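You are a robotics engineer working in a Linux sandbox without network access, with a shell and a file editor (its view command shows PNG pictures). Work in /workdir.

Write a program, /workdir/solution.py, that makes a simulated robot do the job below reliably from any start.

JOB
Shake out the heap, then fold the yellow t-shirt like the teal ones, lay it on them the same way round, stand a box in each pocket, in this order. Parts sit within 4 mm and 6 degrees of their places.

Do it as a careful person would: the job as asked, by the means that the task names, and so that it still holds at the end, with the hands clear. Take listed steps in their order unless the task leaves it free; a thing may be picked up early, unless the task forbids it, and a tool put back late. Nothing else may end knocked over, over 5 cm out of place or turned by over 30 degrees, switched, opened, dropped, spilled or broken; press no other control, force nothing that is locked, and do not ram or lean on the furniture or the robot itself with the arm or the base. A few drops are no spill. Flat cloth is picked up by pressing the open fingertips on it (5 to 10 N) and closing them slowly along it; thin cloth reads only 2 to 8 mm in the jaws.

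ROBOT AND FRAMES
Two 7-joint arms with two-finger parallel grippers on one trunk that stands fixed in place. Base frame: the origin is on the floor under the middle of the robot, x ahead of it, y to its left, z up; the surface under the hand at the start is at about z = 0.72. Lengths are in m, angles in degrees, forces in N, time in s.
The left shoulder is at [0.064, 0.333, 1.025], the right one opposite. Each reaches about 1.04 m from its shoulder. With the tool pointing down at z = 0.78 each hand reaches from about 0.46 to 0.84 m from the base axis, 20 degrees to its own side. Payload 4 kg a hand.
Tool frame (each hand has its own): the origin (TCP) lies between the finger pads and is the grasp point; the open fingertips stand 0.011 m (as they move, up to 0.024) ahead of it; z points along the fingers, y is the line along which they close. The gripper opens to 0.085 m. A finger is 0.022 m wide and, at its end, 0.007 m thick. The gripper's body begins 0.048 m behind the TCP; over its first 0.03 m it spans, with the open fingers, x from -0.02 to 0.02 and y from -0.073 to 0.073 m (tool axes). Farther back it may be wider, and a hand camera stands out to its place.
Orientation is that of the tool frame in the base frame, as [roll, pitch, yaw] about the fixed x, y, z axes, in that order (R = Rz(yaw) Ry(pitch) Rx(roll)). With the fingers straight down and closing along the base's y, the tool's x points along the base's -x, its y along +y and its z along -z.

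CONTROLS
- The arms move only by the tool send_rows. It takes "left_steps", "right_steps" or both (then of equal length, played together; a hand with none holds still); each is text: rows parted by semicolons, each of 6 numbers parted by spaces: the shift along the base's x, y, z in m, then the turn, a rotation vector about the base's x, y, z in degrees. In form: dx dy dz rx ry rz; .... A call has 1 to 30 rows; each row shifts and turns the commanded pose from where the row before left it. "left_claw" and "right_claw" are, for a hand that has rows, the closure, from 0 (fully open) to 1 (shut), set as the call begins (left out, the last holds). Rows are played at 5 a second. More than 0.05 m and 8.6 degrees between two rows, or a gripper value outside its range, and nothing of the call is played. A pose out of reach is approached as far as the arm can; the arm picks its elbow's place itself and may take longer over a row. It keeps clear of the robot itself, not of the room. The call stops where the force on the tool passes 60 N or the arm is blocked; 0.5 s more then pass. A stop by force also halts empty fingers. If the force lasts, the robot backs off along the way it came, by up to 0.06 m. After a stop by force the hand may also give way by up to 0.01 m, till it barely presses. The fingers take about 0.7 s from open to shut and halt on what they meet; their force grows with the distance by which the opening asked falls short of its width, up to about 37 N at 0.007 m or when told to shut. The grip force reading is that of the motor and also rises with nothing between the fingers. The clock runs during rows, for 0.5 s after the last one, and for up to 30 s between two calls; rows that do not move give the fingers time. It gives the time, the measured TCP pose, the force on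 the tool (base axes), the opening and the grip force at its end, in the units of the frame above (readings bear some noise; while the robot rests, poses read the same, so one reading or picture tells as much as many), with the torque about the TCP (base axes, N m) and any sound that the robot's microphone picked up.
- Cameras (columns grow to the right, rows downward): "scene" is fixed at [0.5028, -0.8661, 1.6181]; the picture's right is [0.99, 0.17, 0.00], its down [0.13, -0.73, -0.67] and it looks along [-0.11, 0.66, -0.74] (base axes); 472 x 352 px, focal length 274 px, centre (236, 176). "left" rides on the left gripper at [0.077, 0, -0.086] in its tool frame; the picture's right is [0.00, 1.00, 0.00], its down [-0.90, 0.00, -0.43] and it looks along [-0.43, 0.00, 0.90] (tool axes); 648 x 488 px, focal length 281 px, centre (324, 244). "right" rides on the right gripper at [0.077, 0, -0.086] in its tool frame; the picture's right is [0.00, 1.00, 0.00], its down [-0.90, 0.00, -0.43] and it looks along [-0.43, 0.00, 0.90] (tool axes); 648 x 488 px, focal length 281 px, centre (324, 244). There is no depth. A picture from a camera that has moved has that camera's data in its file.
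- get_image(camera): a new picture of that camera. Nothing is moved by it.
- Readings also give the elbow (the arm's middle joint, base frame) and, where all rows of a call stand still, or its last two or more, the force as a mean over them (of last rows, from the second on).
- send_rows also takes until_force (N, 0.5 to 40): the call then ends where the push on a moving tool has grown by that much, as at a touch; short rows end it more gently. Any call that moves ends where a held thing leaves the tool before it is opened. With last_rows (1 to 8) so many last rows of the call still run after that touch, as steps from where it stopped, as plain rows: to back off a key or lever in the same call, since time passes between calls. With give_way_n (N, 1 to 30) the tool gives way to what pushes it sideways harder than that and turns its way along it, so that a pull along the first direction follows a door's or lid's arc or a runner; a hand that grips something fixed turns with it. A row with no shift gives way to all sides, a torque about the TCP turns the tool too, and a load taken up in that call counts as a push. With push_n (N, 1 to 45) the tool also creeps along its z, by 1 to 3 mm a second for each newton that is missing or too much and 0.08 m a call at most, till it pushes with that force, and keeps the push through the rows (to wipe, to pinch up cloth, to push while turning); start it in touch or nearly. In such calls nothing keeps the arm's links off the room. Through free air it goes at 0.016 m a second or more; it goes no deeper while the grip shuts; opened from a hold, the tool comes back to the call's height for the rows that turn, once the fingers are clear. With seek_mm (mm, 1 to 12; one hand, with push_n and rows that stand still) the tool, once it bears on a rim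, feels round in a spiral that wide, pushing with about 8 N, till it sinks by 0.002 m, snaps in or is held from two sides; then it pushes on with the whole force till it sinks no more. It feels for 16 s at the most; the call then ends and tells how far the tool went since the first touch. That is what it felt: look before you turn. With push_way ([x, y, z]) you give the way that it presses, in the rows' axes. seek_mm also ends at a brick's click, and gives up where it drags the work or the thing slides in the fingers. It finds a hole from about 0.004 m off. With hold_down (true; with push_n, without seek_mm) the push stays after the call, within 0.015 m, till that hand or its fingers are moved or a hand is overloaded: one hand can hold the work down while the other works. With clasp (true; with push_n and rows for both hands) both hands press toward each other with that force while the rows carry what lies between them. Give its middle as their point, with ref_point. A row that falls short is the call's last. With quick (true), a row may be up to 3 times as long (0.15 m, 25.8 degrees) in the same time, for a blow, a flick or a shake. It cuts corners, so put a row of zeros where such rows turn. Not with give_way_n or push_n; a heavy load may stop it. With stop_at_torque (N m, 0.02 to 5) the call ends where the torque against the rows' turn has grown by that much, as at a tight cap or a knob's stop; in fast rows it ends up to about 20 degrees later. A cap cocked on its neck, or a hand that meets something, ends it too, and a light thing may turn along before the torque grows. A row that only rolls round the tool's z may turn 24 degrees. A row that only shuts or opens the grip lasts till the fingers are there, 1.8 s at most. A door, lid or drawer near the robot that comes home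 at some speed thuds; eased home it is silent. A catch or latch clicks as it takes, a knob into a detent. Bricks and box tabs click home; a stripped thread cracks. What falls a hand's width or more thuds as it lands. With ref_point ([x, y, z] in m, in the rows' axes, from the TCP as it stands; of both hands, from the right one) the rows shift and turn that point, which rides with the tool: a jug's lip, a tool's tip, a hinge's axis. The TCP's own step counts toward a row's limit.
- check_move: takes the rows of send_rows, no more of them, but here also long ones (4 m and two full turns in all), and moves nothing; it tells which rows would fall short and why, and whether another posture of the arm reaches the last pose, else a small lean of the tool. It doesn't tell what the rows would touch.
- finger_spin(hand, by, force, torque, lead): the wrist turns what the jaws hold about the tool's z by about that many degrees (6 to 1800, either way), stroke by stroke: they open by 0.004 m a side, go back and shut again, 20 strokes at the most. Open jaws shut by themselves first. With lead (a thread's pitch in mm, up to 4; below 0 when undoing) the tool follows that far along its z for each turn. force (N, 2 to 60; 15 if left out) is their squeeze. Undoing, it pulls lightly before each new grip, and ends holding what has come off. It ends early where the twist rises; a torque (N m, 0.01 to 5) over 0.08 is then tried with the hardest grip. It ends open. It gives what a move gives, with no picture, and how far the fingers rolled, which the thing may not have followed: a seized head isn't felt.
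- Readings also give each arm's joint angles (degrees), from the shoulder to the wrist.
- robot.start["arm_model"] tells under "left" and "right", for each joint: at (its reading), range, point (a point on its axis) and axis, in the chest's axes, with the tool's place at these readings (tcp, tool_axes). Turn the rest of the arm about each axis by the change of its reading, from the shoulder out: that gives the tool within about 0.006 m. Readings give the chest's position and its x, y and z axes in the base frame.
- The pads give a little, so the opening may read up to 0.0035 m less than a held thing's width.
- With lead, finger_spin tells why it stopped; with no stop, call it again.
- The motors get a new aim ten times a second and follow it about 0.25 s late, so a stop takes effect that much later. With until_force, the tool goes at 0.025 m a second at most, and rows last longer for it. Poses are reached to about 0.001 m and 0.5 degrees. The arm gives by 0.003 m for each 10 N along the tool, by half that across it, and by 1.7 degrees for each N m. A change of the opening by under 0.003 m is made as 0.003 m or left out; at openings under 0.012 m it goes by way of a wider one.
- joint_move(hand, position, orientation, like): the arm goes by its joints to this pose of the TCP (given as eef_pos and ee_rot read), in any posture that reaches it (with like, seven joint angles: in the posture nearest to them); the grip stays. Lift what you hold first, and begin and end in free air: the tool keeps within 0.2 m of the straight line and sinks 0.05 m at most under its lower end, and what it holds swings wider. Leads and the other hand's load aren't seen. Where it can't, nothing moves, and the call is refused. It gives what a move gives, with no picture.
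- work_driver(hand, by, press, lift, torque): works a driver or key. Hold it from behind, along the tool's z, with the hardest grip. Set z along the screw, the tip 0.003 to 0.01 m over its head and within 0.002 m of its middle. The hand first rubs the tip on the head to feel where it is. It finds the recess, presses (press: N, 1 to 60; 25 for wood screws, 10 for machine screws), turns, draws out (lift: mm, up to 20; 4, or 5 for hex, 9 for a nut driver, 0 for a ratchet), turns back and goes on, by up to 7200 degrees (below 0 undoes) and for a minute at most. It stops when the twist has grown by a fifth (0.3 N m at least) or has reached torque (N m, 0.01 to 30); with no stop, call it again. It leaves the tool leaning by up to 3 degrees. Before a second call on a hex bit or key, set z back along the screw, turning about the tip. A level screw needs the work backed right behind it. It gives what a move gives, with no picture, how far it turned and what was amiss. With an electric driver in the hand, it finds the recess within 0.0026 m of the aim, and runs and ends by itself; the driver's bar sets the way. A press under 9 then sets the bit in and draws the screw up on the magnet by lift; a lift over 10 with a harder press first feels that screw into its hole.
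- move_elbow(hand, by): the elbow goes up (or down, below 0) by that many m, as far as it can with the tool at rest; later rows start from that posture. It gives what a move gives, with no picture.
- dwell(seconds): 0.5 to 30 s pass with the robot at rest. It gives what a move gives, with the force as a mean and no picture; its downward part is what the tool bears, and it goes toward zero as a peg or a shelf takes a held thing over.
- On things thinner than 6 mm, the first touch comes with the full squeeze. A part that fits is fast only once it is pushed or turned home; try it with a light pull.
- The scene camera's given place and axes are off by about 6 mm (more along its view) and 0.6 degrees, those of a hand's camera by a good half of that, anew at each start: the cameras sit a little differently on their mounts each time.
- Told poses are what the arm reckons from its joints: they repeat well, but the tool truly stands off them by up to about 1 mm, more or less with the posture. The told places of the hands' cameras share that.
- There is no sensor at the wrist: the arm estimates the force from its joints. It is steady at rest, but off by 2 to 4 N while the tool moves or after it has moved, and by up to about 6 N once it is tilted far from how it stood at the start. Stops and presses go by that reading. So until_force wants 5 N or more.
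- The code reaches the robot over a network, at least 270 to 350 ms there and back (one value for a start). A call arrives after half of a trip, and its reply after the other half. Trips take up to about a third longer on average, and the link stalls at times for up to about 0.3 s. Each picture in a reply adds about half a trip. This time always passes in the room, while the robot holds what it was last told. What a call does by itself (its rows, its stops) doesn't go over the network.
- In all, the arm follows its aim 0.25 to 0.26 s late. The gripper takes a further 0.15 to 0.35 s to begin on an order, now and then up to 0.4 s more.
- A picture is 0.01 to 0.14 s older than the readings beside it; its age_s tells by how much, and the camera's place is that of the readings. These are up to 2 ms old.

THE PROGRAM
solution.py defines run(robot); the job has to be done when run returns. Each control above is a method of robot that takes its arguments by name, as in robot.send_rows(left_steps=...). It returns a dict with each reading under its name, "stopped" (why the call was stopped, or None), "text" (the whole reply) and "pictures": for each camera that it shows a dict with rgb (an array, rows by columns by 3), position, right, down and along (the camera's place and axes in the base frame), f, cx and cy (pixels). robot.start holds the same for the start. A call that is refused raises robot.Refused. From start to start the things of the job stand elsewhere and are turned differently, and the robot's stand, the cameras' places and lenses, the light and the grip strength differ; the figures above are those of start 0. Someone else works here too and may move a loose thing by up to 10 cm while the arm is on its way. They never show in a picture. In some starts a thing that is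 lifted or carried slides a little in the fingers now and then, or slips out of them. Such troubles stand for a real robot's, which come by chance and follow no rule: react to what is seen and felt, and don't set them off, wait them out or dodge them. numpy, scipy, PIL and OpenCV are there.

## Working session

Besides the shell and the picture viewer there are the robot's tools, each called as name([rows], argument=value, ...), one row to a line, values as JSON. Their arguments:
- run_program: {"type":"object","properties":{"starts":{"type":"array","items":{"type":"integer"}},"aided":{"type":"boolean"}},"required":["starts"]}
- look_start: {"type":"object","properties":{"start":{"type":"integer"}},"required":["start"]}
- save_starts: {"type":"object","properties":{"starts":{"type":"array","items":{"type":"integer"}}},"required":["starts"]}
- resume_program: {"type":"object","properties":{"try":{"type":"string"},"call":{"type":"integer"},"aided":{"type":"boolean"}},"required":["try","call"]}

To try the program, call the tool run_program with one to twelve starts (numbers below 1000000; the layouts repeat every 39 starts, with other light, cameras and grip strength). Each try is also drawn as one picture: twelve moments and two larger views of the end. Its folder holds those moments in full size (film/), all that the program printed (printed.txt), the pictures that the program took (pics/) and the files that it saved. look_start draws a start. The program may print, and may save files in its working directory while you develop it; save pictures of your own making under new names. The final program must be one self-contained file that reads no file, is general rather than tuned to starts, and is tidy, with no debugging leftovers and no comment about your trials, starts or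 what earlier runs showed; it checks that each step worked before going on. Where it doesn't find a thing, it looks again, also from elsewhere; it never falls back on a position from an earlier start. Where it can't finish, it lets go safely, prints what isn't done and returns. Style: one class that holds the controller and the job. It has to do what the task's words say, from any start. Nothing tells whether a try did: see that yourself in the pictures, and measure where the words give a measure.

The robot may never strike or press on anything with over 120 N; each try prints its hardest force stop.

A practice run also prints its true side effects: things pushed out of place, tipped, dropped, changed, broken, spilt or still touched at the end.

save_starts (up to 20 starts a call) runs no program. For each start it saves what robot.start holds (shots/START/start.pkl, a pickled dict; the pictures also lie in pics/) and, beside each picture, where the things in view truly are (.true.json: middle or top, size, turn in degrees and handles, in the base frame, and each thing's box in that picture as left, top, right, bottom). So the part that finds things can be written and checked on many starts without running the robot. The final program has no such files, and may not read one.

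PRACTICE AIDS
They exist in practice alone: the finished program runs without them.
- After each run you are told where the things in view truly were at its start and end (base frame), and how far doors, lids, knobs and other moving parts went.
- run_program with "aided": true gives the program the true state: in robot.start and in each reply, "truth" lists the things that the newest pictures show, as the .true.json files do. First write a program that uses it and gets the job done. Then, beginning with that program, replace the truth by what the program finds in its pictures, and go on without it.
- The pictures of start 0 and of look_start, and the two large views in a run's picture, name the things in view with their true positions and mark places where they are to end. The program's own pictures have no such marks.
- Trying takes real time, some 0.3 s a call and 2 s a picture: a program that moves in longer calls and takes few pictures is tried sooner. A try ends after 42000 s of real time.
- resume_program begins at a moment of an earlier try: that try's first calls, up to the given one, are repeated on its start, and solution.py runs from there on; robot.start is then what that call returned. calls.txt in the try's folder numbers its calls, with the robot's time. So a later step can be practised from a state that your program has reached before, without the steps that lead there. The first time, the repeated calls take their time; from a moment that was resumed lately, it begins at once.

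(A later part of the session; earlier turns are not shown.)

run_program(starts=[0,1,2,3,4,21,8,6,32,11,14,24], aided=true)

```text
start 0: the program ran to its end; ended at 449 s after 159 calls; force stops 0; side effects: none; picture: runs/031_start0/film.png
truly, at the start (base frame, m): yellow t-shirt middle [0.706, 0.474, 0.752], its own corners (two of the hem, then the upper outer ends) [[0.708, 0.395, 0.721], [0.702, 0.467, 0.721], [0.806, 0.521, 0.721], [0.627, 0.421, 0.721]], the middle of its top edge [0.731, 0.558, 0.725], 21% lying open; wafer cube box middle [0.305, -0.511, 0.757], turned -38.0 degrees; wafer cube box middle [0.399, -0.571, 0.757], turned -81.0 degrees; wafer cube box middle [0.379, -0.502, 0.757], turned 174.0 degrees; wafer cube box middle [0.522, -0.525, 0.757], turned -92.0 degrees; wafer cube box middle [0.606, -0.588, 0.755], turned 49.0 degrees; strawberry wafer multipack middle [0.801, -0.556, 0.977], turned 87.0 degrees; cubes board middle [0.45, -0.525, 0.723], turned -90.0 degrees; pandan wafer multipack middle [0.801, -0.559, 0.889], turned 87.0 degrees; folded teal t-shirt middle [0.517, -0.328, 0.755], turned -90.0 degrees; folded teal t-shirt middle [0.52, -0.332, 0.734], turned -90.0 degrees; strawberry wafer multipack middle [0.867, -0.558, 0.977], turned 87.0 degrees; strawberry wafer multipack middle [0.867, -0.565, 0.889], turned 87.0 degrees; prize tray middle [0.46, -0.33, 0.733], turned -90.0 degrees; pandan wafer multipack middle [0.788, -0.77, 0.889], turned 87.0 degrees; near empty carton flap middle [0.779, -0.235, 1.004], turned to 212.0 degrees (shut 0.0, open 190.0)
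truly, at the end (base frame, m): yellow t-shirt middle [0.504, -0.324, 0.778], its own corners (two of the hem, then the upper outer ends) [[0.61, -0.27, 0.778], [0.619, -0.36, 0.782], [0.468, -0.354, 0.783], [0.503, -0.303, 0.776]], the middle of its top edge [0.597, -0.347, 0.792], 29% lying open; wafer cube box middle [0.305, -0.511, 0.757], turned -38.0 degrees; wafer cube box middle [0.399, -0.571, 0.757], turned -81.0 degrees; wafer cube box middle [0.379, -0.502, 0.757], turned 174.0 degrees; wafer cube box middle [0.522, -0.525, 0.757], turned -92.0 degrees; wafer cube box middle [0.606, -0.588, 0.755], turned 49.0 degrees; near empty carton flap middle [0.779, -0.235, 1.004], turned to 212.0 degrees (shut 0.0, open 190.0); folded teal t-shirt middle [0.517, -0.328, 0.755], turned -90.0 degrees; barcode reader middle [0.34, 0.49, 0.742], turned -30.0 degrees; orange wafer pack middle [0.352, 0.688, 0.752], turned 3.0 degrees; folded teal t-shirt middle [0.52, -0.332, 0.734], turned -90.0 degrees; chocolate wafer pack middle [0.35, 0.69, 0.731], turned -2.0 degrees; prize tray middle [0.46, -0.33, 0.733], turned -90.0 degrees; strawberry wafer multipack middle [0.801, -0.556, 0.977], turned 87.0 degrees; cubes board middle [0.45, -0.525, 0.723], turned -90.0 degrees; pandan wafer multipack middle [0.801, -0.559, 0.889], turned 87.0 degrees
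truly, parts that move: near empty carton flap turns from 0 (shut) to 190 (open) degrees: 212 at the start, 212 to 212 on the way, 212 at the end; barcode reader clear key slides from 0 (shut) to 2 (open) mm: -0 at the start, -0 to -0 on the way, -0 at the end; barcode reader power key slides from 0 (shut) to 2 (open) mm: -0 at the start, -0 to -0 on the way, -0 at the end; cardboard liner flap turns from 0 (shut) to 93 (open) degrees: 93 at the start, 93 to 93 on the way, 93 at the end

start 1: the program ran to its end; ended at 212 s after 73 calls; force stops 0; side effects: none; picture: runs/031_start1/film.png
truly, at the start (base frame, m): yellow t-shirt middle [0.837, 0.527, 0.752], its own corners (two of the hem, then the upper outer ends) [[0.834, 0.447, 0.721], [0.833, 0.52, 0.721], [0.94, 0.567, 0.721], [0.755, 0.479, 0.721]], the middle of its top edge [0.868, 0.608, 0.725], 21% lying open; wafer cube box middle [0.395, -0.475, 0.757], turned 114.0 degrees; wafer cube box middle [0.49, -0.475, 0.757], turned -90.0 degrees; wafer cube box middle [0.555, -0.534, 0.756], turned 115.0 degrees; wafer cube box middle [0.641, -0.491, 0.757], turned 87.0 degrees; wafer cube box middle [0.688, -0.475, 0.757], turned -90.0 degrees; cubes board middle [0.55, -0.475, 0.723], turned -90.0 degrees; prize tray middle [0.56, -0.28, 0.733], turned -90.0 degrees; folded teal t-shirt middle [0.617, -0.278, 0.755], turned -90.0 degrees; folded teal t-shirt middle [0.62, -0.282, 0.734], turned -90.0 degrees
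truly, at the end (base frame, m): yellow t-shirt middle [0.587, 0.093, 0.726], its own corners (two of the hem, then the upper outer ends) [[0.366, 0.02, 0.722], [0.404, 0.191, 0.732], [0.662, 0.045, 0.738], [0.627, -0.051, 0.721]], the middle of its top edge [0.786, 0.081, 0.722], 67% lying open; wafer cube box middle [0.395, -0.475, 0.757], turned 114.0 degrees; wafer cube box middle [0.49, -0.475, 0.757], turned -90.0 degrees; wafer cube box middle [0.555, -0.534, 0.756], turned 115.0 degrees; wafer cube box middle [0.641, -0.491, 0.757], turned 87.0 degrees; wafer cube box middle [0.688, -0.475, 0.757], turned -90.0 degrees; barcode reader power key middle [0.43, 0.562, 0.763], slid to -0.0 (shut 0.0, open 0.002); barcode reader clear key middle [0.416, 0.538, 0.763], slid to -0.0 (shut 0.0, open 0.002); barcode reader middle [0.44, 0.54, 0.742], turned -30.0 degrees; folded teal t-shirt middle [0.617, -0.278, 0.755], turned -90.0 degrees; orange wafer pack middle [0.452, 0.738, 0.752], turned 3.0 degrees; folded teal t-shirt middle [0.62, -0.282, 0.734], turned -90.0 degrees; prize tray middle [0.56, -0.28, 0.733], turned -90.0 degrees; near empty carton flap middle [0.879, -0.184, 1.004], turned to 212.0 degrees (shut 0.0, open 190.0); chocolate wafer pack middle [0.45, 0.74, 0.731], turned -2.0 degrees; strawberry wafer pack middle [0.62, 0.685, 0.731], turned -86.0 degrees
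truly, parts that move: near empty carton flap turns from 0 (shut) to 190 (open) degrees: 212 at the start, 212 to 212 on the way, 212 at the end; barcode reader clear key slides from 0 (shut) to 2 (open) mm: -0 at the start, -0 to -0 on the way, -0 at the end; barcode reader power key slides from 0 (shut) to 2 (open) mm: -0 at the start, -0 to -0 on the way, -0 at the end

start 2: the program ran to its end; ended at 347 s after 115 calls; force stops 0; side effects: none; picture: runs/031_start2/film.png
truly, at the start (base frame, m): yellow t-shirt middle [0.695, 0.763, 0.752], its own corners (two of the hem, then the upper outer ends) [[0.69, 0.684, 0.721], [0.691, 0.757, 0.721], [0.799, 0.801, 0.721], [0.612, 0.717, 0.721]], the middle of its top edge [0.728, 0.844, 0.725], 20% lying open; wafer cube box middle [0.316, -0.285, 0.757], turned 94.0 degrees; wafer cube box middle [0.409, -0.278, 0.757], turned -93.0 degrees; wafer cube box middle [0.475, -0.282, 0.757], turned -91.0 degrees; wafer cube box middle [0.541, -0.286, 0.757], turned -95.0 degrees; wafer cube box middle [0.607, -0.289, 0.757], turned -93.0 degrees; folded teal t-shirt middle [0.517, -0.078, 0.755], turned -90.0 degrees; folded teal t-shirt middle [0.52, -0.082, 0.734], turned -90.0 degrees; cubes board middle [0.469, -0.282, 0.723], turned -93.0 degrees; prize tray middle [0.46, -0.08, 0.733], turned -90.0 degrees; strawberry wafer multipack middle [0.801, -0.306, 0.977], turned 87.0 degrees; near empty carton flap middle [0.779, 0.016, 1.004], turned to 212.0 degrees (shut 0.0, open 190.0); pandan wafer multipack middle [0.801, -0.308, 0.889], turned 87.0 degrees; strawberry wafer multipack middle [0.867, -0.308, 0.977], turned 87.0 degrees; left full carton flap middle [0.534, -0.605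, 1.122], turned to 243.0 degrees (shut 0.0, open 190.0); cardboard liner flap middle [0.942, -0.199, 0.94], turned to 93.0 degrees (shut 0.0, open 93.0)
truly, at the end (base frame, m): yellow t-shirt middle [0.499, -0.079, 0.783], its own corners (two of the hem, then the upper outer ends) [[0.605, -0.034, 0.78], [0.62, -0.092, 0.787], [0.484, -0.036, 0.808], [0.443, -0.034, 0.78]], the middle of its top edge [0.56, -0.132, 0.793], 25% lying open; wafer cube box middle [0.316, -0.285, 0.757], turned 94.0 degrees; wafer cube box middle [0.409, -0.278, 0.757], turned -93.0 degrees; wafer cube box middle [0.475, -0.282, 0.757], turned -91.0 degrees; wafer cube box middle [0.541, -0.286, 0.757], turned -95.0 degrees; wafer cube box middle [0.607, -0.289, 0.757], turned -93.0 degrees; folded teal t-shirt middle [0.517, -0.078, 0.755], turned -90.0 degrees; barcode reader middle [0.34, 0.74, 0.742], turned -30.0 degrees; near empty carton flap middle [0.779, 0.016, 1.004], turned to 212.0 degrees (shut 0.0, open 190.0); folded teal t-shirt middle [0.52, -0.082, 0.734], turned -90.0 degrees; prize tray middle [0.46, -0.08, 0.733], turned -90.0 degrees; orange wafer pack middle [0.352, 0.938, 0.752], turned 3.0 degrees; strawberry wafer pack middle [0.52, 0.885, 0.731], turned -86.0 degrees; chocolate wafer pack middle [0.35, 0.94, 0.731], turned -2.0 degrees; cubes board middle [0.469, -0.282, 0.723], turned -93.0 degrees; strawberry wafer multipack middle [0.801, -0.306, 0.977], turned 87.0 degrees
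truly, parts that move: near empty carton flap turns from 0 (shut) to 190 (open) degrees: 212 at the start, 212 to 212 on the way, 212 at the end; left full carton flap turns from 0 (shut) to 190 (open) degrees: 243 at the start, 243 to 243 on the way, 243 at the end; cardboard liner flap turns from 0 (shut) to 93 (open) degrees: 93 at the start, 93 to 93 on the way, 93 at the end; barcode reader power key slides from 0 (shut) to 2 (open) mm: -0 at the start, -0 to -0 on the way, -0 at the end; barcode reader clear key slides from 0 (shut) to 2 (open) mm: -0 at the start, -0 to -0 on the way, -0 at the end

start 3: the program ran to its end; ended at 207 s after 69 calls; force stops 0; side effects: none; picture: runs/031_start3/film.png
truly, at the start (base frame, m): yellow t-shirt middle [0.764, 0.536, 0.752], its own corners (two of the hem, then the upper outer ends) [[0.767, 0.457, 0.721], [0.76, 0.529, 0.721], [0.863, 0.584, 0.721], [0.686, 0.482, 0.721]], the middle of its top edge [0.788, 0.62, 0.725], 21% lying open; wafer cube box middle [0.338, -0.485, 0.757], turned 3.0 degrees; wafer cube box middle [0.446, -0.479, 0.757], turned -89.0 degrees; wafer cube box middle [0.509, -0.524, 0.757], turned 10.0 degrees; wafer cube box middle [0.619, -0.462, 0.757], turned 24.0 degrees; wafer cube box middle [0.653, -0.537, 0.755], turned -118.0 degrees; cubes board middle [0.506, -0.478, 0.723], turned -89.0 degrees; prize tray middle [0.51, -0.28, 0.733], turned -90.0 degrees; folded teal t-shirt middle [0.567, -0.278, 0.755], turned -90.0 degrees; folded teal t-shirt middle [0.57, -0.282, 0.734], turned -90.0 degrees; near empty carton flap middle [0.829, -0.184, 1.004], turned to 212.0 degrees (shut 0.0, open 190.0)
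truly, at the end (base frame, m): yellow t-shirt middle [0.553, 0.102, 0.725], its own corners (two of the hem, then the upper outer ends) [[0.306, 0.038, 0.722], [0.359, 0.207, 0.738], [0.639, 0.052, 0.731], [0.612, -0.126, 0.721]], the middle of its top edge [0.753, 0.091, 0.722], 71% lying open; wafer cube box middle [0.338, -0.485, 0.757], turned 3.0 degrees; wafer cube box middle [0.446, -0.479, 0.757], turned -89.0 degrees; wafer cube box middle [0.509, -0.524, 0.757], turned 10.0 degrees; wafer cube box middle [0.619, -0.462, 0.757], turned 24.0 degrees; wafer cube box middle [0.653, -0.537, 0.755], turned -118.0 degrees; barcode reader power key middle [0.38, 0.562, 0.763], slid to -0.0 (shut 0.0, open 0.002); barcode reader clear key middle [0.366, 0.538, 0.763], slid to -0.0 (shut 0.0, open 0.002); barcode reader middle [0.39, 0.54, 0.742], turned -30.0 degrees; near empty carton flap middle [0.829, -0.184, 1.004], turned to 212.0 degrees (shut 0.0, open 190.0); folded teal t-shirt middle [0.567, -0.278, 0.755], turned -90.0 degrees; orange wafer pack middle [0.402, 0.738, 0.752], turned 3.0 degrees; folded teal t-shirt middle [0.57, -0.282, 0.734], turned -90.0 degrees; prize tray middle [0.51, -0.28, 0.733], turned -90.0 degrees; chocolate wafer pack middle [0.4, 0.74, 0.731], turned -2.0 degrees; strawberry wafer pack middle [0.57, 0.685, 0.731], turned -86.0 degrees
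truly, parts that move: near empty carton flap turns from 0 (shut) to 190 (open) degrees: 212 at the start, 212 to 212 on the way, 212 at the end; barcode reader clear key slides from 0 (shut) to 2 (open) mm: -0 at the start, -0 to -0 on the way, -0 at the end; barcode reader power key slides from 0 (shut) to 2 (open) mm: -0 at the start, -0 to -0 on the way, -0 at the end

start 4: the program ran to its end; ended at 237 s after 81 calls; force stops 0; side effects: none; picture: runs/031_start4/film.png
truly, at the start (base frame, m): yellow t-shirt middle [0.769, 0.583, 0.752], its own corners (two of the hem, then the upper outer ends) [[0.786, 0.506, 0.721], [0.767, 0.576, 0.721], [0.859, 0.647, 0.721], [0.702, 0.517, 0.721]], the middle of its top edge [0.779, 0.67, 0.725], 20% lying open; wafer cube box middle [0.328, -0.479, 0.757], turned 132.0 degrees; wafer cube box middle [0.41, -0.435, 0.757], turned -136.0 degrees; wafer cube box middle [0.503, -0.459, 0.757], turned -12.0 degrees; wafer cube box middle [0.547, -0.402, 0.757], turned -171.0 degrees; wafer cube box middle [0.637, -0.472, 0.757], turned -35.0 degrees; folded teal t-shirt middle [0.567, -0.228, 0.755], turned -90.0 degrees; cubes board middle [0.482, -0.431, 0.723], turned -89.0 degrees; folded teal t-shirt middle [0.57, -0.232, 0.734], turned -90.0 degrees; near empty carton flap middle [0.829, -0.135, 1.004], turned to 212.0 degrees (shut 0.0, open 190.0); prize tray middle [0.51, -0.23, 0.733], turned -90.0 degrees; pandan wafer multipack middle [0.851, -0.459, 0.889], turned 87.0 degrees; left full carton flap middle [0.584, -0.755, 1.122], turned to 243.0 degrees (shut 0.0, open 190.0); strawberry wafer multipack middle [0.917, -0.458, 0.977], turned 87.0 degrees
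truly, at the end (base frame, m): yellow t-shirt middle [0.566, 0.271, 0.728], its own corners (two of the hem, then the upper outer ends) [[0.395, 0.118, 0.731], [0.354, 0.207, 0.74], [0.675, 0.274, 0.741], [0.628, 0.331, 0.747]], the middle of its top edge [0.745, 0.345, 0.722], 49% lying open; wafer cube box middle [0.328, -0.479, 0.757], turned 132.0 degrees; wafer cube box middle [0.41, -0.435, 0.757], turned -136.0 degrees; wafer cube box middle [0.503, -0.459, 0.757], turned -12.0 degrees; wafer cube box middle [0.547, -0.402, 0.757], turned -171.0 degrees; wafer cube box middle [0.637, -0.472, 0.757], turned -35.0 degrees; barcode reader power key middle [0.38, 0.612, 0.763], slid to -0.0 (shut 0.0, open 0.002); barcode reader clear key middle [0.366, 0.588, 0.763], slid to -0.0 (shut 0.0, open 0.002); near empty carton flap middle [0.829, -0.135, 1.004], turned to 212.0 degrees (shut 0.0, open 190.0); barcode reader middle [0.39, 0.59, 0.742], turned -30.0 degrees; folded teal t-shirt middle [0.567, -0.228, 0.755], turned -90.0 degrees; folded teal t-shirt middle [0.57, -0.232, 0.734], turned -90.0 degrees; orange wafer pack middle [0.402, 0.788, 0.752], turned 3.0 degrees; prize tray middle [0.51, -0.23, 0.733], turned -90.0 degrees; chocolate wafer pack middle [0.4, 0.79, 0.731], turned -2.0 degrees; strawberry wafer pack middle [0.57, 0.735, 0.731], turned -86.0 degrees
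truly, parts that move: near empty carton flap turns from 0 (shut) to 190 (open) degrees: 212 at the start, 212 to 212 on the way, 212 at the end; left full carton flap turns from 0 (shut) to 190 (open) degrees: 243 at the start, 243 to 243 on the way, 243 at the end; barcode reader power key slides from 0 (shut) to 2 (open) mm: -0 at the start, -0 to -0 on the way, -0 at the end; barcode reader clear key slides from 0 (shut) to 2 (open) mm: -0 at the start, -0 to -0 on the way, -0 at the end

start 21: the program ran to its end; ended at 242 s after 85 calls; force stops 0; side effects: none; picture: runs/031_start21/film.png
truly, at the start (base frame, m): yellow t-shirt middle [0.704, 0.183, 0.752], its own corners (two of the hem, then the upper outer ends) [[0.716, 0.104, 0.721], [0.701, 0.176, 0.721], [0.797, 0.242, 0.721], [0.632, 0.121, 0.721]], the middle of its top edge [0.718, 0.269, 0.725], 21% lying open; wafer cube box middle [0.324, -0.775, 0.757], turned -92.0 degrees; wafer cube box middle [0.307, -0.88, 0.737], turned -3.0 degrees; wafer cube box middle [0.456, -0.804, 0.757], turned -74.0 degrees; wafer cube box middle [0.522, -0.775, 0.757], turned -92.0 degrees; wafer cube box middle [0.381, -0.782, 0.757], turned -114.0 degrees; cubes board middle [0.45, -0.775, 0.723], turned -90.0 degrees; prize tray middle [0.46, -0.58, 0.733], turned -90.0 degrees; folded teal t-shirt middle [0.517, -0.578, 0.755], turned -90.0 degrees; folded teal t-shirt middle [0.52, -0.582, 0.734], turned -90.0 degrees
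truly, at the end (base frame, m): yellow t-shirt middle [0.528, -0.067, 0.727], its own corners (two of the hem, then the upper outer ends) [[0.334, -0.192, 0.743], [0.31, -0.109, 0.741], [0.63, -0.085, 0.727], [0.618, 0.01, 0.735]], the middle of its top edge [0.715, -0.001, 0.722], 51% lying open; wafer cube box middle [0.324, -0.775, 0.757], turned -92.0 degrees; wafer cube box middle [0.307, -0.88, 0.737], turned -3.0 degrees; wafer cube box middle [0.456, -0.804, 0.757], turned -74.0 degrees; wafer cube box middle [0.522, -0.775, 0.757], turned -92.0 degrees; wafer cube box middle [0.381, -0.782, 0.757], turned -114.0 degrees; barcode reader power key middle [0.33, 0.262, 0.763], slid to -0.0 (shut 0.0, open 0.002); barcode reader clear key middle [0.316, 0.238, 0.763], slid to -0.0 (shut 0.0, open 0.002); folded teal t-shirt middle [0.517, -0.578, 0.755], turned -90.0 degrees; barcode reader middle [0.34, 0.24, 0.742], turned -30.0 degrees; near empty carton flap middle [0.779, -0.485, 1.004], turned to 212.0 degrees (shut 0.0, open 190.0); orange wafer pack middle [0.352, 0.438, 0.752], turned 3.0 degrees; folded teal t-shirt middle [0.52, -0.582, 0.734], turned -90.0 degrees; prize tray middle [0.46, -0.58, 0.733], turned -90.0 degrees; strawberry wafer pack middle [0.52, 0.385, 0.731], turned -86.0 degrees; chocolate wafer pack middle [0.35, 0.44, 0.731], turned -2.0 degrees
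truly, parts that move: near empty carton flap turns from 0 (shut) to 190 (open) degrees: 212 at the start, 212 to 212 on the way, 212 at the end; barcode reader clear key slides from 0 (shut) to 2 (open) mm: -0 at the start, -0 to -0 on the way, -0 at the end; barcode reader power key slides from 0 (shut) to 2 (open) mm: -0 at the start, -0 to -0 on the way, -0 at the end

start 8: the program ran to its end; ended at 340 s after 116 calls; force stops 0; side effects: none; picture: runs/031_start8/film.png
truly, at the start (base frame, m): yellow t-shirt middle [0.707, 0.553, 0.752], its own corners (two of the hem, then the upper outer ends) [[0.698, 0.474, 0.721], [0.703, 0.547, 0.721], [0.813, 0.585, 0.721], [0.622, 0.512, 0.721]], the middle of its top edge [0.744, 0.632, 0.725], 21% lying open; wafer cube box middle [0.324, -0.475, 0.757], turned -92.0 degrees; wafer cube box middle [0.39, -0.475, 0.757], turned -90.0 degrees; wafer cube box middle [0.439, -0.497, 0.757], turned -99.0 degrees; wafer cube box middle [0.546, -0.457, 0.757], turned 30.0 degrees; wafer cube box middle [0.584, -0.537, 0.755], turned -59.0 degrees; cubes board middle [0.45, -0.475, 0.723], turned -90.0 degrees; folded teal t-shirt middle [0.517, -0.278, 0.755], turned -90.0 degrees; folded teal t-shirt middle [0.52, -0.282, 0.734], turned -90.0 degrees; prize tray middle [0.46, -0.28, 0.733], turned -90.0 degrees; strawberry wafer multipack middle [0.801, -0.506, 0.977], turned 87.0 degrees; pandan wafer multipack middle [0.801, -0.509, 0.889], turned 87.0 degrees; left full carton flap middle [0.534, -0.805, 1.122], turned to 243.0 degrees (shut 0.0, open 190.0); near empty carton flap middle [0.779, -0.185, 1.004], turned to 212.0 degrees (shut 0.0, open 190.0); strawberry wafer multipack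 middle [0.867, -0.508, 0.977], turned 87.0 degrees; pandan wafer multipack middle [0.788, -0.72, 0.889], turned 87.0 degrees
truly, at the end (base frame, m): yellow t-shirt middle [0.514, -0.275, 0.778], its own corners (two of the hem, then the upper outer ends) [[0.615, -0.227, 0.781], [0.629, -0.309, 0.774], [0.52, -0.219, 0.785], [0.487, -0.25, 0.77]], the middle of its top edge [0.606, -0.28, 0.781], 27% lying open; wafer cube box middle [0.324, -0.475, 0.757], turned -92.0 degrees; wafer cube box middle [0.39, -0.475, 0.757], turned -90.0 degrees; wafer cube box middle [0.439, -0.497, 0.757], turned -99.0 degrees; wafer cube box middle [0.546, -0.457, 0.757], turned 30.0 degrees; wafer cube box middle [0.584, -0.537, 0.755], turned -59.0 degrees; near empty carton flap middle [0.779, -0.185, 1.004], turned to 212.0 degrees (shut 0.0, open 190.0); folded teal t-shirt middle [0.517, -0.278, 0.755], turned -90.0 degrees; barcode reader middle [0.34, 0.54, 0.742], turned -30.0 degrees; folded teal t-shirt middle [0.52, -0.282, 0.734], turned -90.0 degrees; orange wafer pack middle [0.352, 0.738, 0.752], turned 3.0 degrees; strawberry wafer pack middle [0.52, 0.685, 0.731], turned -86.0 degrees; prize tray middle [0.46, -0.28, 0.733], turned -90.0 degrees; chocolate wafer pack middle [0.35, 0.74, 0.731], turned -2.0 degrees; strawberry wafer multipack middle [0.801, -0.506, 0.977], turned 87.0 degrees; cubes board middle [0.45, -0.475, 0.723], turned -90.0 degrees
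truly, parts that move: left full carton flap turns from 0 (shut) to 190 (open) degrees: 243 at the start, 243 to 243 on the way, 243 at the end; near empty carton flap turns from 0 (shut) to 190 (open) degrees: 212 at the start, 212 to 212 on the way, 212 at the end; barcode reader clear key slides from 0 (shut) to 2 (open) mm: -0 at the start, -0 to -0 on the way, -0 at the end; barcode reader power key slides from 0 (shut) to 2 (open) mm: -0 at the start, -0 to -0 on the way, -0 at the end; cardboard liner flap turns from 0 (shut) to 93 (open) degrees: 93 at the start, 93 to 93 on the way, 93 at the end

start 6: the program ran to its end; ended at 313 s after 117 calls; force stops 0; side effects: none; picture: runs/031_start6/film.png
truly, at the start (base frame, m): yellow t-shirt middle [0.674, 0.443, 0.752], its own corners (two of the hem, then the upper outer ends) [[0.704, 0.369, 0.721], [0.673, 0.435, 0.721], [0.752, 0.521, 0.721], [0.619, 0.366, 0.721]], the middle of its top edge [0.67, 0.53, 0.725], 21% lying open; wafer cube box middle [0.258, -0.601, 0.757], turned 153.0 degrees; wafer cube box middle [0.339, -0.578, 0.757], turned 79.0 degrees; wafer cube box middle [0.408, -0.596, 0.757], turned -90.0 degrees; wafer cube box middle [0.478, -0.634, 0.757], turned -107.0 degrees; wafer cube box middle [0.54, -0.601, 0.757], turned -92.0 degrees; strawberry wafer multipack middle [0.751, -0.606, 0.977], turned 87.0 degrees; pandan wafer multipack middle [0.751, -0.609, 0.889], turned 87.0 degrees; cubes board middle [0.402, -0.596, 0.723], turned -92.0 degrees; folded teal t-shirt middle [0.467, -0.378, 0.755], turned -90.0 degrees; strawberry wafer multipack middle [0.817, -0.608, 0.977], turned 87.0 degrees; folded teal t-shirt middle [0.47, -0.382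, 0.734], turned -90.0 degrees; near empty carton flap middle [0.729, -0.285, 1.004], turned to 212.0 degrees (shut 0.0, open 190.0); pandan wafer multipack middle [0.738, -0.82, 0.889], turned 87.0 degrees; prize tray middle [0.41, -0.38, 0.733], turned -90.0 degrees; strawberry wafer multipack middle [0.883, -0.614, 0.977], turned 87.0 degrees
truly, at the end (base frame, m): yellow t-shirt middle [0.398, -0.329, 0.767], its own corners (two of the hem, then the upper outer ends) [[0.56, -0.339, 0.781], [0.568, -0.399, 0.786], [0.291, -0.327, 0.773], [0.388, -0.267, 0.756]], the middle of its top edge [0.284, -0.216, 0.729], 40% lying open; wafer cube box middle [0.258, -0.601, 0.757], turned 153.0 degrees; wafer cube box middle [0.339, -0.578, 0.757], turned 79.0 degrees; wafer cube box middle [0.408, -0.596, 0.757], turned -90.0 degrees; wafer cube box middle [0.478, -0.634, 0.757], turned -107.0 degrees; wafer cube box middle [0.54, -0.601, 0.757], turned -92.0 degrees; near empty carton flap middle [0.729, -0.285, 1.004], turned to 212.0 degrees (shut 0.0, open 190.0); folded teal t-shirt middle [0.467, -0.378, 0.755], turned -90.0 degrees; strawberry wafer pack middle [0.47, 0.585, 0.731], turned -86.0 degrees; barcode reader middle [0.29, 0.44, 0.742], turned -30.0 degrees; folded teal t-shirt middle [0.47, -0.382, 0.734], turned -90.0 degrees; strawberry wafer multipack middle [0.751, -0.606, 0.977], turned 87.0 degrees; prize tray middle [0.41, -0.38, 0.733], turned -90.0 degrees; sponge middle [0.6, 0.64, 0.736], turned -20.0 degrees; pandan wafer multipack middle [0.751, -0.609, 0.889], turned 87.0 degrees; strawberry wafer multipack middle [0.817, -0.608, 0.977], turned 87.0 degrees
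truly, parts that move: near empty carton flap turns from 0 (shut) to 190 (open) degrees: 212 at the start, 212 to 212 on the way, 212 at the end; barcode reader clear key slides from 0 (shut) to 2 (open) mm: -0 at the start, -0 to -0 on the way, -0 at the end; barcode reader power key slides from 0 (shut) to 2 (open) mm: -0 at the start, -0 to -0 on the way, -0 at the end

start 32: the program ran to its end; ended at 321 s after 115 calls; force stops 0; side effects: none; picture: runs/031_start32/film.png
truly, at the start (base frame, m): yellow t-shirt middle [0.791, 0.664, 0.752], its own corners (two of the hem, then the upper outer ends) [[0.791, 0.585, 0.721], [0.787, 0.658, 0.721], [0.892, 0.708, 0.721], [0.711, 0.614, 0.721]], the middle of its top edge [0.819, 0.747, 0.725], 21% lying open; wafer cube box middle [0.47, -0.366, 0.757], turned 96.0 degrees; wafer cube box middle [0.479, -0.43, 0.757], turned -4.0 degrees; wafer cube box middle [0.546, -0.383, 0.757], turned -87.0 degrees; wafer cube box middle [0.619, -0.405, 0.757], turned -178.0 degrees; wafer cube box middle [0.718, -0.364, 0.756], turned -148.0 degrees; prize tray middle [0.56, -0.18, 0.733], turned -90.0 degrees; cubes board middle [0.54, -0.383, 0.723], turned -89.0 degrees; folded teal t-shirt middle [0.617, -0.178, 0.755], turned -90.0 degrees; folded teal t-shirt middle [0.62, -0.182, 0.734], turned -90.0 degrees; left full carton flap middle [0.634, -0.705, 1.122], turned to 243.0 degrees (shut 0.0, open 190.0)
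truly, at the end (base frame, m): yellow t-shirt middle [0.607, -0.166, 0.777], its own corners (two of the hem, then the upper outer ends) [[0.706, -0.125, 0.78], [0.691, -0.238, 0.787], [0.619, -0.102, 0.779], [0.603, -0.158, 0.77]], the middle of its top edge [0.689, -0.184, 0.774], 28% lying open; wafer cube box middle [0.47, -0.366, 0.757], turned 96.0 degrees; wafer cube box middle [0.479, -0.43, 0.757], turned -4.0 degrees; wafer cube box middle [0.546, -0.383, 0.757], turned -87.0 degrees; wafer cube box middle [0.619, -0.405, 0.757], turned -178.0 degrees; wafer cube box middle [0.718, -0.364, 0.756], turned -148.0 degrees; barcode reader clear key middle [0.416, 0.638, 0.763], slid to -0.0 (shut 0.0, open 0.002); barcode reader power key middle [0.43, 0.662, 0.763], slid to -0.0 (shut 0.0, open 0.002); barcode reader middle [0.44, 0.64, 0.742], turned -30.0 degrees; folded teal t-shirt middle [0.617, -0.178, 0.755], turned -90.0 degrees; prize tray middle [0.56, -0.18, 0.733], turned -90.0 degrees; folded teal t-shirt middle [0.62, -0.182, 0.734], turned -90.0 degrees; near empty carton flap middle [0.879, -0.085, 1.004], turned to 212.0 degrees (shut 0.0, open 190.0); orange wafer pack middle [0.452, 0.838, 0.752], turned 3.0 degrees; chocolate wafer pack middle [0.45, 0.84, 0.731], turned -2.0 degrees; cubes board middle [0.54, -0.383, 0.723], turned -89.0 degrees
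truly, parts that move: left full carton flap turns from 0 (shut) to 190 (open) degrees: 243 at the start, 243 to 243 on the way, 243 at the end; near empty carton flap turns from 0 (shut) to 190 (open) degrees: 212 at the start, 212 to 212 on the way, 212 at the end; barcode reader clear key slides from 0 (shut) to 2 (open) mm: -0 at the start, -0 to -0 on the way, -0 at the end; barcode reader power key slides from 0 (shut) to 2 (open) mm: -0 at the start, -0 to -0 on the way, -0 at the end; cardboard liner flap turns from 0 (shut) to 93 (open) degrees: 93 at the start, 93 to 93 on the way, 93 at the end

start 11: the program ran to its end; ended at 264 s after 95 calls; force stops 0; side effects: none; picture: runs/031_start11/film.png
truly, at the start (base frame, m): yellow t-shirt middle [0.854, 0.601, 0.752], its own corners (two of the hem, then the upper outer ends) [[0.856, 0.522, 0.721], [0.85, 0.594, 0.721], [0.954, 0.648, 0.721], [0.775, 0.548, 0.721]], the middle of its top edge [0.879, 0.685, 0.725], 21% lying open; wafer cube box middle [0.45, -0.428, 0.757], turned -94.0 degrees; wafer cube box middle [0.527, -0.402, 0.757], turned -114.0 degrees; wafer cube box middle [0.529, -0.476, 0.757], turned 155.0 degrees; wafer cube box middle [0.648, -0.435, 0.757], turned -94.0 degrees; wafer cube box middle [0.741, -0.414, 0.757], turned -111.0 degrees; prize tray middle [0.61, -0.23, 0.733], turned -90.0 degrees; folded teal t-shirt middle [0.667, -0.229, 0.755], turned -90.0 degrees; cubes board middle [0.576, -0.433, 0.723], turned -92.0 degrees; folded teal t-shirt middle [0.67, -0.232, 0.734], turned -90.0 degrees; near empty carton flap middle [0.929, -0.135, 1.004], turned to 212.0 degrees (shut 0.0, open 190.0)
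truly, at the end (base frame, m): yellow t-shirt middle [0.623, 0.184, 0.728], its own corners (two of the hem, then the upper outer ends) [[0.408, 0.125, 0.741], [0.441, 0.248, 0.743], [0.705, 0.137, 0.727], [0.712, 0.2, 0.765]], the middle of its top edge [0.82, 0.206, 0.722], 51% lying open; wafer cube box middle [0.45, -0.428, 0.757], turned -94.0 degrees; wafer cube box middle [0.527, -0.402, 0.757], turned -114.0 degrees; wafer cube box middle [0.529, -0.476, 0.757], turned 155.0 degrees; wafer cube box middle [0.648, -0.435, 0.757], turned -94.0 degrees; wafer cube box middle [0.741, -0.414, 0.757], turned -111.0 degrees; barcode reader clear key middle [0.466, 0.588, 0.763], slid to -0.0 (shut 0.0, open 0.002); barcode reader power key middle [0.48, 0.612, 0.763], slid to -0.0 (shut 0.0, open 0.002); folded teal t-shirt middle [0.667, -0.229, 0.755], turned -90.0 degrees; barcode reader middle [0.49, 0.59, 0.742], turned -30.0 degrees; prize tray middle [0.61, -0.23, 0.733], turned -90.0 degrees; folded teal t-shirt middle [0.67, -0.232, 0.734], turned -90.0 degrees; orange wafer pack middle [0.502, 0.788, 0.752], turned 3.0 degrees; near empty carton flap middle [0.929, -0.135, 1.004], turned to 212.0 degrees (shut 0.0, open 190.0); chocolate wafer pack middle [0.5, 0.79, 0.731], turned -2.0 degrees; cubes board middle [0.576, -0.433, 0.723], turned -92.0 degrees
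truly, parts that move: near empty carton flap turns from 0 (shut) to 190 (open) degrees: 212 at the start, 212 to 212 on the way, 212 at the end; barcode reader power key slides from 0 (shut) to 2 (open) mm: -0 at the start, -0 to -0 on the way, -0 at the end; barcode reader clear key slides from 0 (shut) to 2 (open) mm: -0 at the start, -0 to -0 on the way, -0 at the end

start 14: the program ran to its end; ended at 187 s after 69 calls; force stops 0; side effects: none; picture: runs/031_start14/film.png
truly, at the start (base frame, m): yellow t-shirt middle [0.763, 0.504, 0.752], its own corners (two of the hem, then the upper outer ends) [[0.784, 0.427, 0.721], [0.762, 0.496, 0.721], [0.849, 0.573, 0.721], [0.7, 0.434, 0.721]], the middle of its top edge [0.768, 0.591, 0.725], 21% lying open; wafer cube box middle [0.346, -0.555, 0.757], turned 138.0 degrees; wafer cube box middle [0.418, -0.533, 0.757], turned -78.0 degrees; wafer cube box middle [0.554, -0.573, 0.757], turned -93.0 degrees; wafer cube box middle [0.576, -0.494, 0.757], turned 90.0 degrees; wafer cube box middle [0.638, -0.525, 0.757], turned -90.0 degrees; cubes board middle [0.5, -0.525, 0.723], turned -90.0 degrees; folded teal t-shirt middle [0.567, -0.328, 0.755], turned -90.0 degrees; prize tray middle [0.51, -0.33, 0.733], turned -90.0 degrees; folded teal t-shirt middle [0.57, -0.332, 0.734], turned -90.0 degrees
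truly, at the end (base frame, m): yellow t-shirt middle [0.574, 0.053, 0.725], its own corners (two of the hem, then the upper outer ends) [[0.331, -0.023, 0.722], [0.373, 0.166, 0.735], [0.664, 0.016, 0.728], [0.641, -0.174, 0.722]], the middle of its top edge [0.77, 0.049, 0.722], 73% lying open; wafer cube box middle [0.346, -0.555, 0.757], turned 138.0 degrees; wafer cube box middle [0.418, -0.533, 0.757], turned -78.0 degrees; wafer cube box middle [0.554, -0.573, 0.757], turned -93.0 degrees; wafer cube box middle [0.576, -0.494, 0.757], turned 90.0 degrees; wafer cube box middle [0.638, -0.525, 0.757], turned -90.0 degrees; barcode reader power key middle [0.38, 0.512, 0.763], slid to -0.0 (shut 0.0, open 0.002); barcode reader clear key middle [0.366, 0.488, 0.763], slid to -0.0 (shut 0.0, open 0.002); near empty carton flap middle [0.829, -0.235, 1.004], turned to 212.0 degrees (shut 0.0, open 190.0); folded teal t-shirt middle [0.567, -0.328, 0.755], turned -90.0 degrees; barcode reader middle [0.39, 0.49, 0.742], turned -30.0 degrees; orange wafer pack middle [0.402, 0.688, 0.752], turned 3.0 degrees; folded teal t-shirt middle [0.57, -0.332, 0.734], turned -90.0 degrees; prize tray middle [0.51, -0.33, 0.733], turned -90.0 degrees; chocolate wafer pack middle [0.4, 0.69, 0.731], turned -2.0 degrees; strawberry wafer pack middle [0.57, 0.635, 0.731], turned -86.0 degrees
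truly, parts that move: near empty carton flap turns from 0 (shut) to 190 (open) degrees: 212 at the start, 212 to 212 on the way, 212 at the end; barcode reader clear key slides from 0 (shut) to 2 (open) mm: -0 at the start, -0 to -0 on the way, -0 at the end; barcode reader power key slides from 0 (shut) to 2 (open) mm: -0 at the start, -0 to -0 on the way, -0 at the end

start 24: the program ran to its end; ended at 334 s after 118 calls; force stops 0; side effects: none; picture: runs/031_start24/film.png
truly, at the start (base frame, m): yellow t-shirt middle [0.799, 0.408, 0.752], its own corners (two of the hem, then the upper outer ends) [[0.806, 0.328, 0.721], [0.796, 0.401, 0.721], [0.896, 0.46, 0.721], [0.723, 0.35, 0.721]], the middle of its top edge [0.819, 0.493, 0.725], 21% lying open; wafer cube box middle [0.413, -0.679, 0.737], turned 178.0 degrees; wafer cube box middle [0.544, -0.675, 0.737], turned 177.0 degrees; wafer cube box middle [0.556, -0.563, 0.757], turned -133.0 degrees; wafer cube box middle [0.622, -0.575, 0.757], turned -92.0 degrees; wafer cube box middle [0.694, -0.611, 0.757], turned -60.0 degrees; prize tray middle [0.56, -0.38, 0.733], turned -90.0 degrees; folded teal t-shirt middle [0.617, -0.378, 0.755], turned -90.0 degrees; cubes board middle [0.55, -0.575, 0.723], turned -90.0 degrees; folded teal t-shirt middle [0.62, -0.382, 0.734], turned -90.0 degrees
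truly, at the end (base frame, m): yellow t-shirt middle [0.596, 0.035, 0.73], its own corners (two of the hem, then the upper outer ends) [[0.594, 0.285, 0.735], [0.447, 0.208, 0.722], [0.494, -0.133, 0.724], [0.584, -0.031, 0.725]], the middle of its top edge [0.611, -0.118, 0.749], 51% lying open; wafer cube box middle [0.413, -0.679, 0.737], turned 178.0 degrees; wafer cube box middle [0.544, -0.675, 0.737], turned 177.0 degrees; wafer cube box middle [0.556, -0.563, 0.757], turned -133.0 degrees; wafer cube box middle [0.622, -0.575, 0.757], turned -92.0 degrees; wafer cube box middle [0.694, -0.611, 0.757], turned -60.0 degrees; barcode reader middle [0.44, 0.44, 0.742], turned -30.0 degrees; folded teal t-shirt middle [0.617, -0.378, 0.755], turned -90.0 degrees; barcode reader clear key middle [0.416, 0.438, 0.763], slid to -0.0 (shut 0.0, open 0.002); barcode reader power key middle [0.43, 0.462, 0.763], slid to -0.0 (shut 0.0, open 0.002); folded teal t-shirt middle [0.62, -0.382, 0.734], turned -90.0 degrees; prize tray middle [0.56, -0.38, 0.733], turned -90.0 degrees; near empty carton flap middle [0.879, -0.284, 1.004], turned to 212.0 degrees (shut 0.0, open 190.0); strawberry wafer pack middle [0.62, 0.585, 0.731], turned -86.0 degrees; sponge middle [0.75, 0.64, 0.736], turned -20.0 degrees; orange wafer pack middle [0.452, 0.638, 0.752], turned 3.0 degrees
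truly, parts that move: near empty carton flap turns from 0 (shut) to 190 (open) degrees: 212 at the start, 212 to 212 on the way, 212 at the end; left full carton flap turns from 0 (shut) to 190 (open) degrees: 243 at the start, 243 to 243 on the way, 243 at the end; barcode reader clear key slides from 0 (shut) to 2 (open) mm: -0 at the start, -0 to -0 on the way, -0 at the end; barcode reader power key slides from 0 (shut) to 2 (open) mm: -0 at the start, -0 to -0 on the way, -0 at the end
```

```bash
cd /workdir; ls dev dev/src; wc -l dev/src/*
```

```text
dev:
a.png
b.png
b_cloth_020.py
b_cloth_022.py
b_cloth_024.py
cl.py
e1.py
e10.py
e2.py
e3.py
e4.py
e5.py
e6.py
e7.py
e8.py
e9.py
ed.py
en.py
fake.py
fv.py
h1.py
h2.py
h3.py
hv.py
lib.py
m_left_0.png
m_left_12.png
m_left_24.png
m_left_36.png
m_right_0.png
m_right_12.png
m_right_24.png
m_right_36.png
m_scene_0.png
m_scene_12.png
m_scene_24.png
m_scene_36.png
mk.sh
mont.py
n1.py
n2.py
n3.py
n4.py
off.py
ortho.py
p1.py
p10.py
p11.py
p12.py
p1b.py
p2.py
p3.py
p4.py
p5.py
p6.py
p7.py
p8.py
p9.py
pk.py
q1.py
q2.py
q3.py
r1.py
rel.py
seq.py
sh025.pkl
sheet.py
shirts.pkl
sl.py
src
src_010
src_015
src_018
src_019
src_025
src_026
src_027
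src_030
t1.py
t10.py
t11.py
t2.py
t5.py
t6.py
t7.py
t8.py
t9.py
tops.py
u.py
v.py
w.py

dev/src:
a_core.py
b_cloth.py
c_see.py
d_boxes.py
x1.py
x2.py
x3.py
x4.py
x5.py
x6.py
x7.py
z_dev.py
  484 dev/src/a_core.py
  498 dev/src/b_cloth.py
  163 dev/src/c_see.py
  368 dev/src/d_boxes.py
   12 dev/src/x1.py
    5 dev/src/x2.py
    5 dev/src/x3.py
    4 dev/src/x4.py
    7 dev/src/x5.py
   35 dev/src/x6.py
   10 dev/src/x7.py
   38 dev/src/z_dev.py
 1629 total
```

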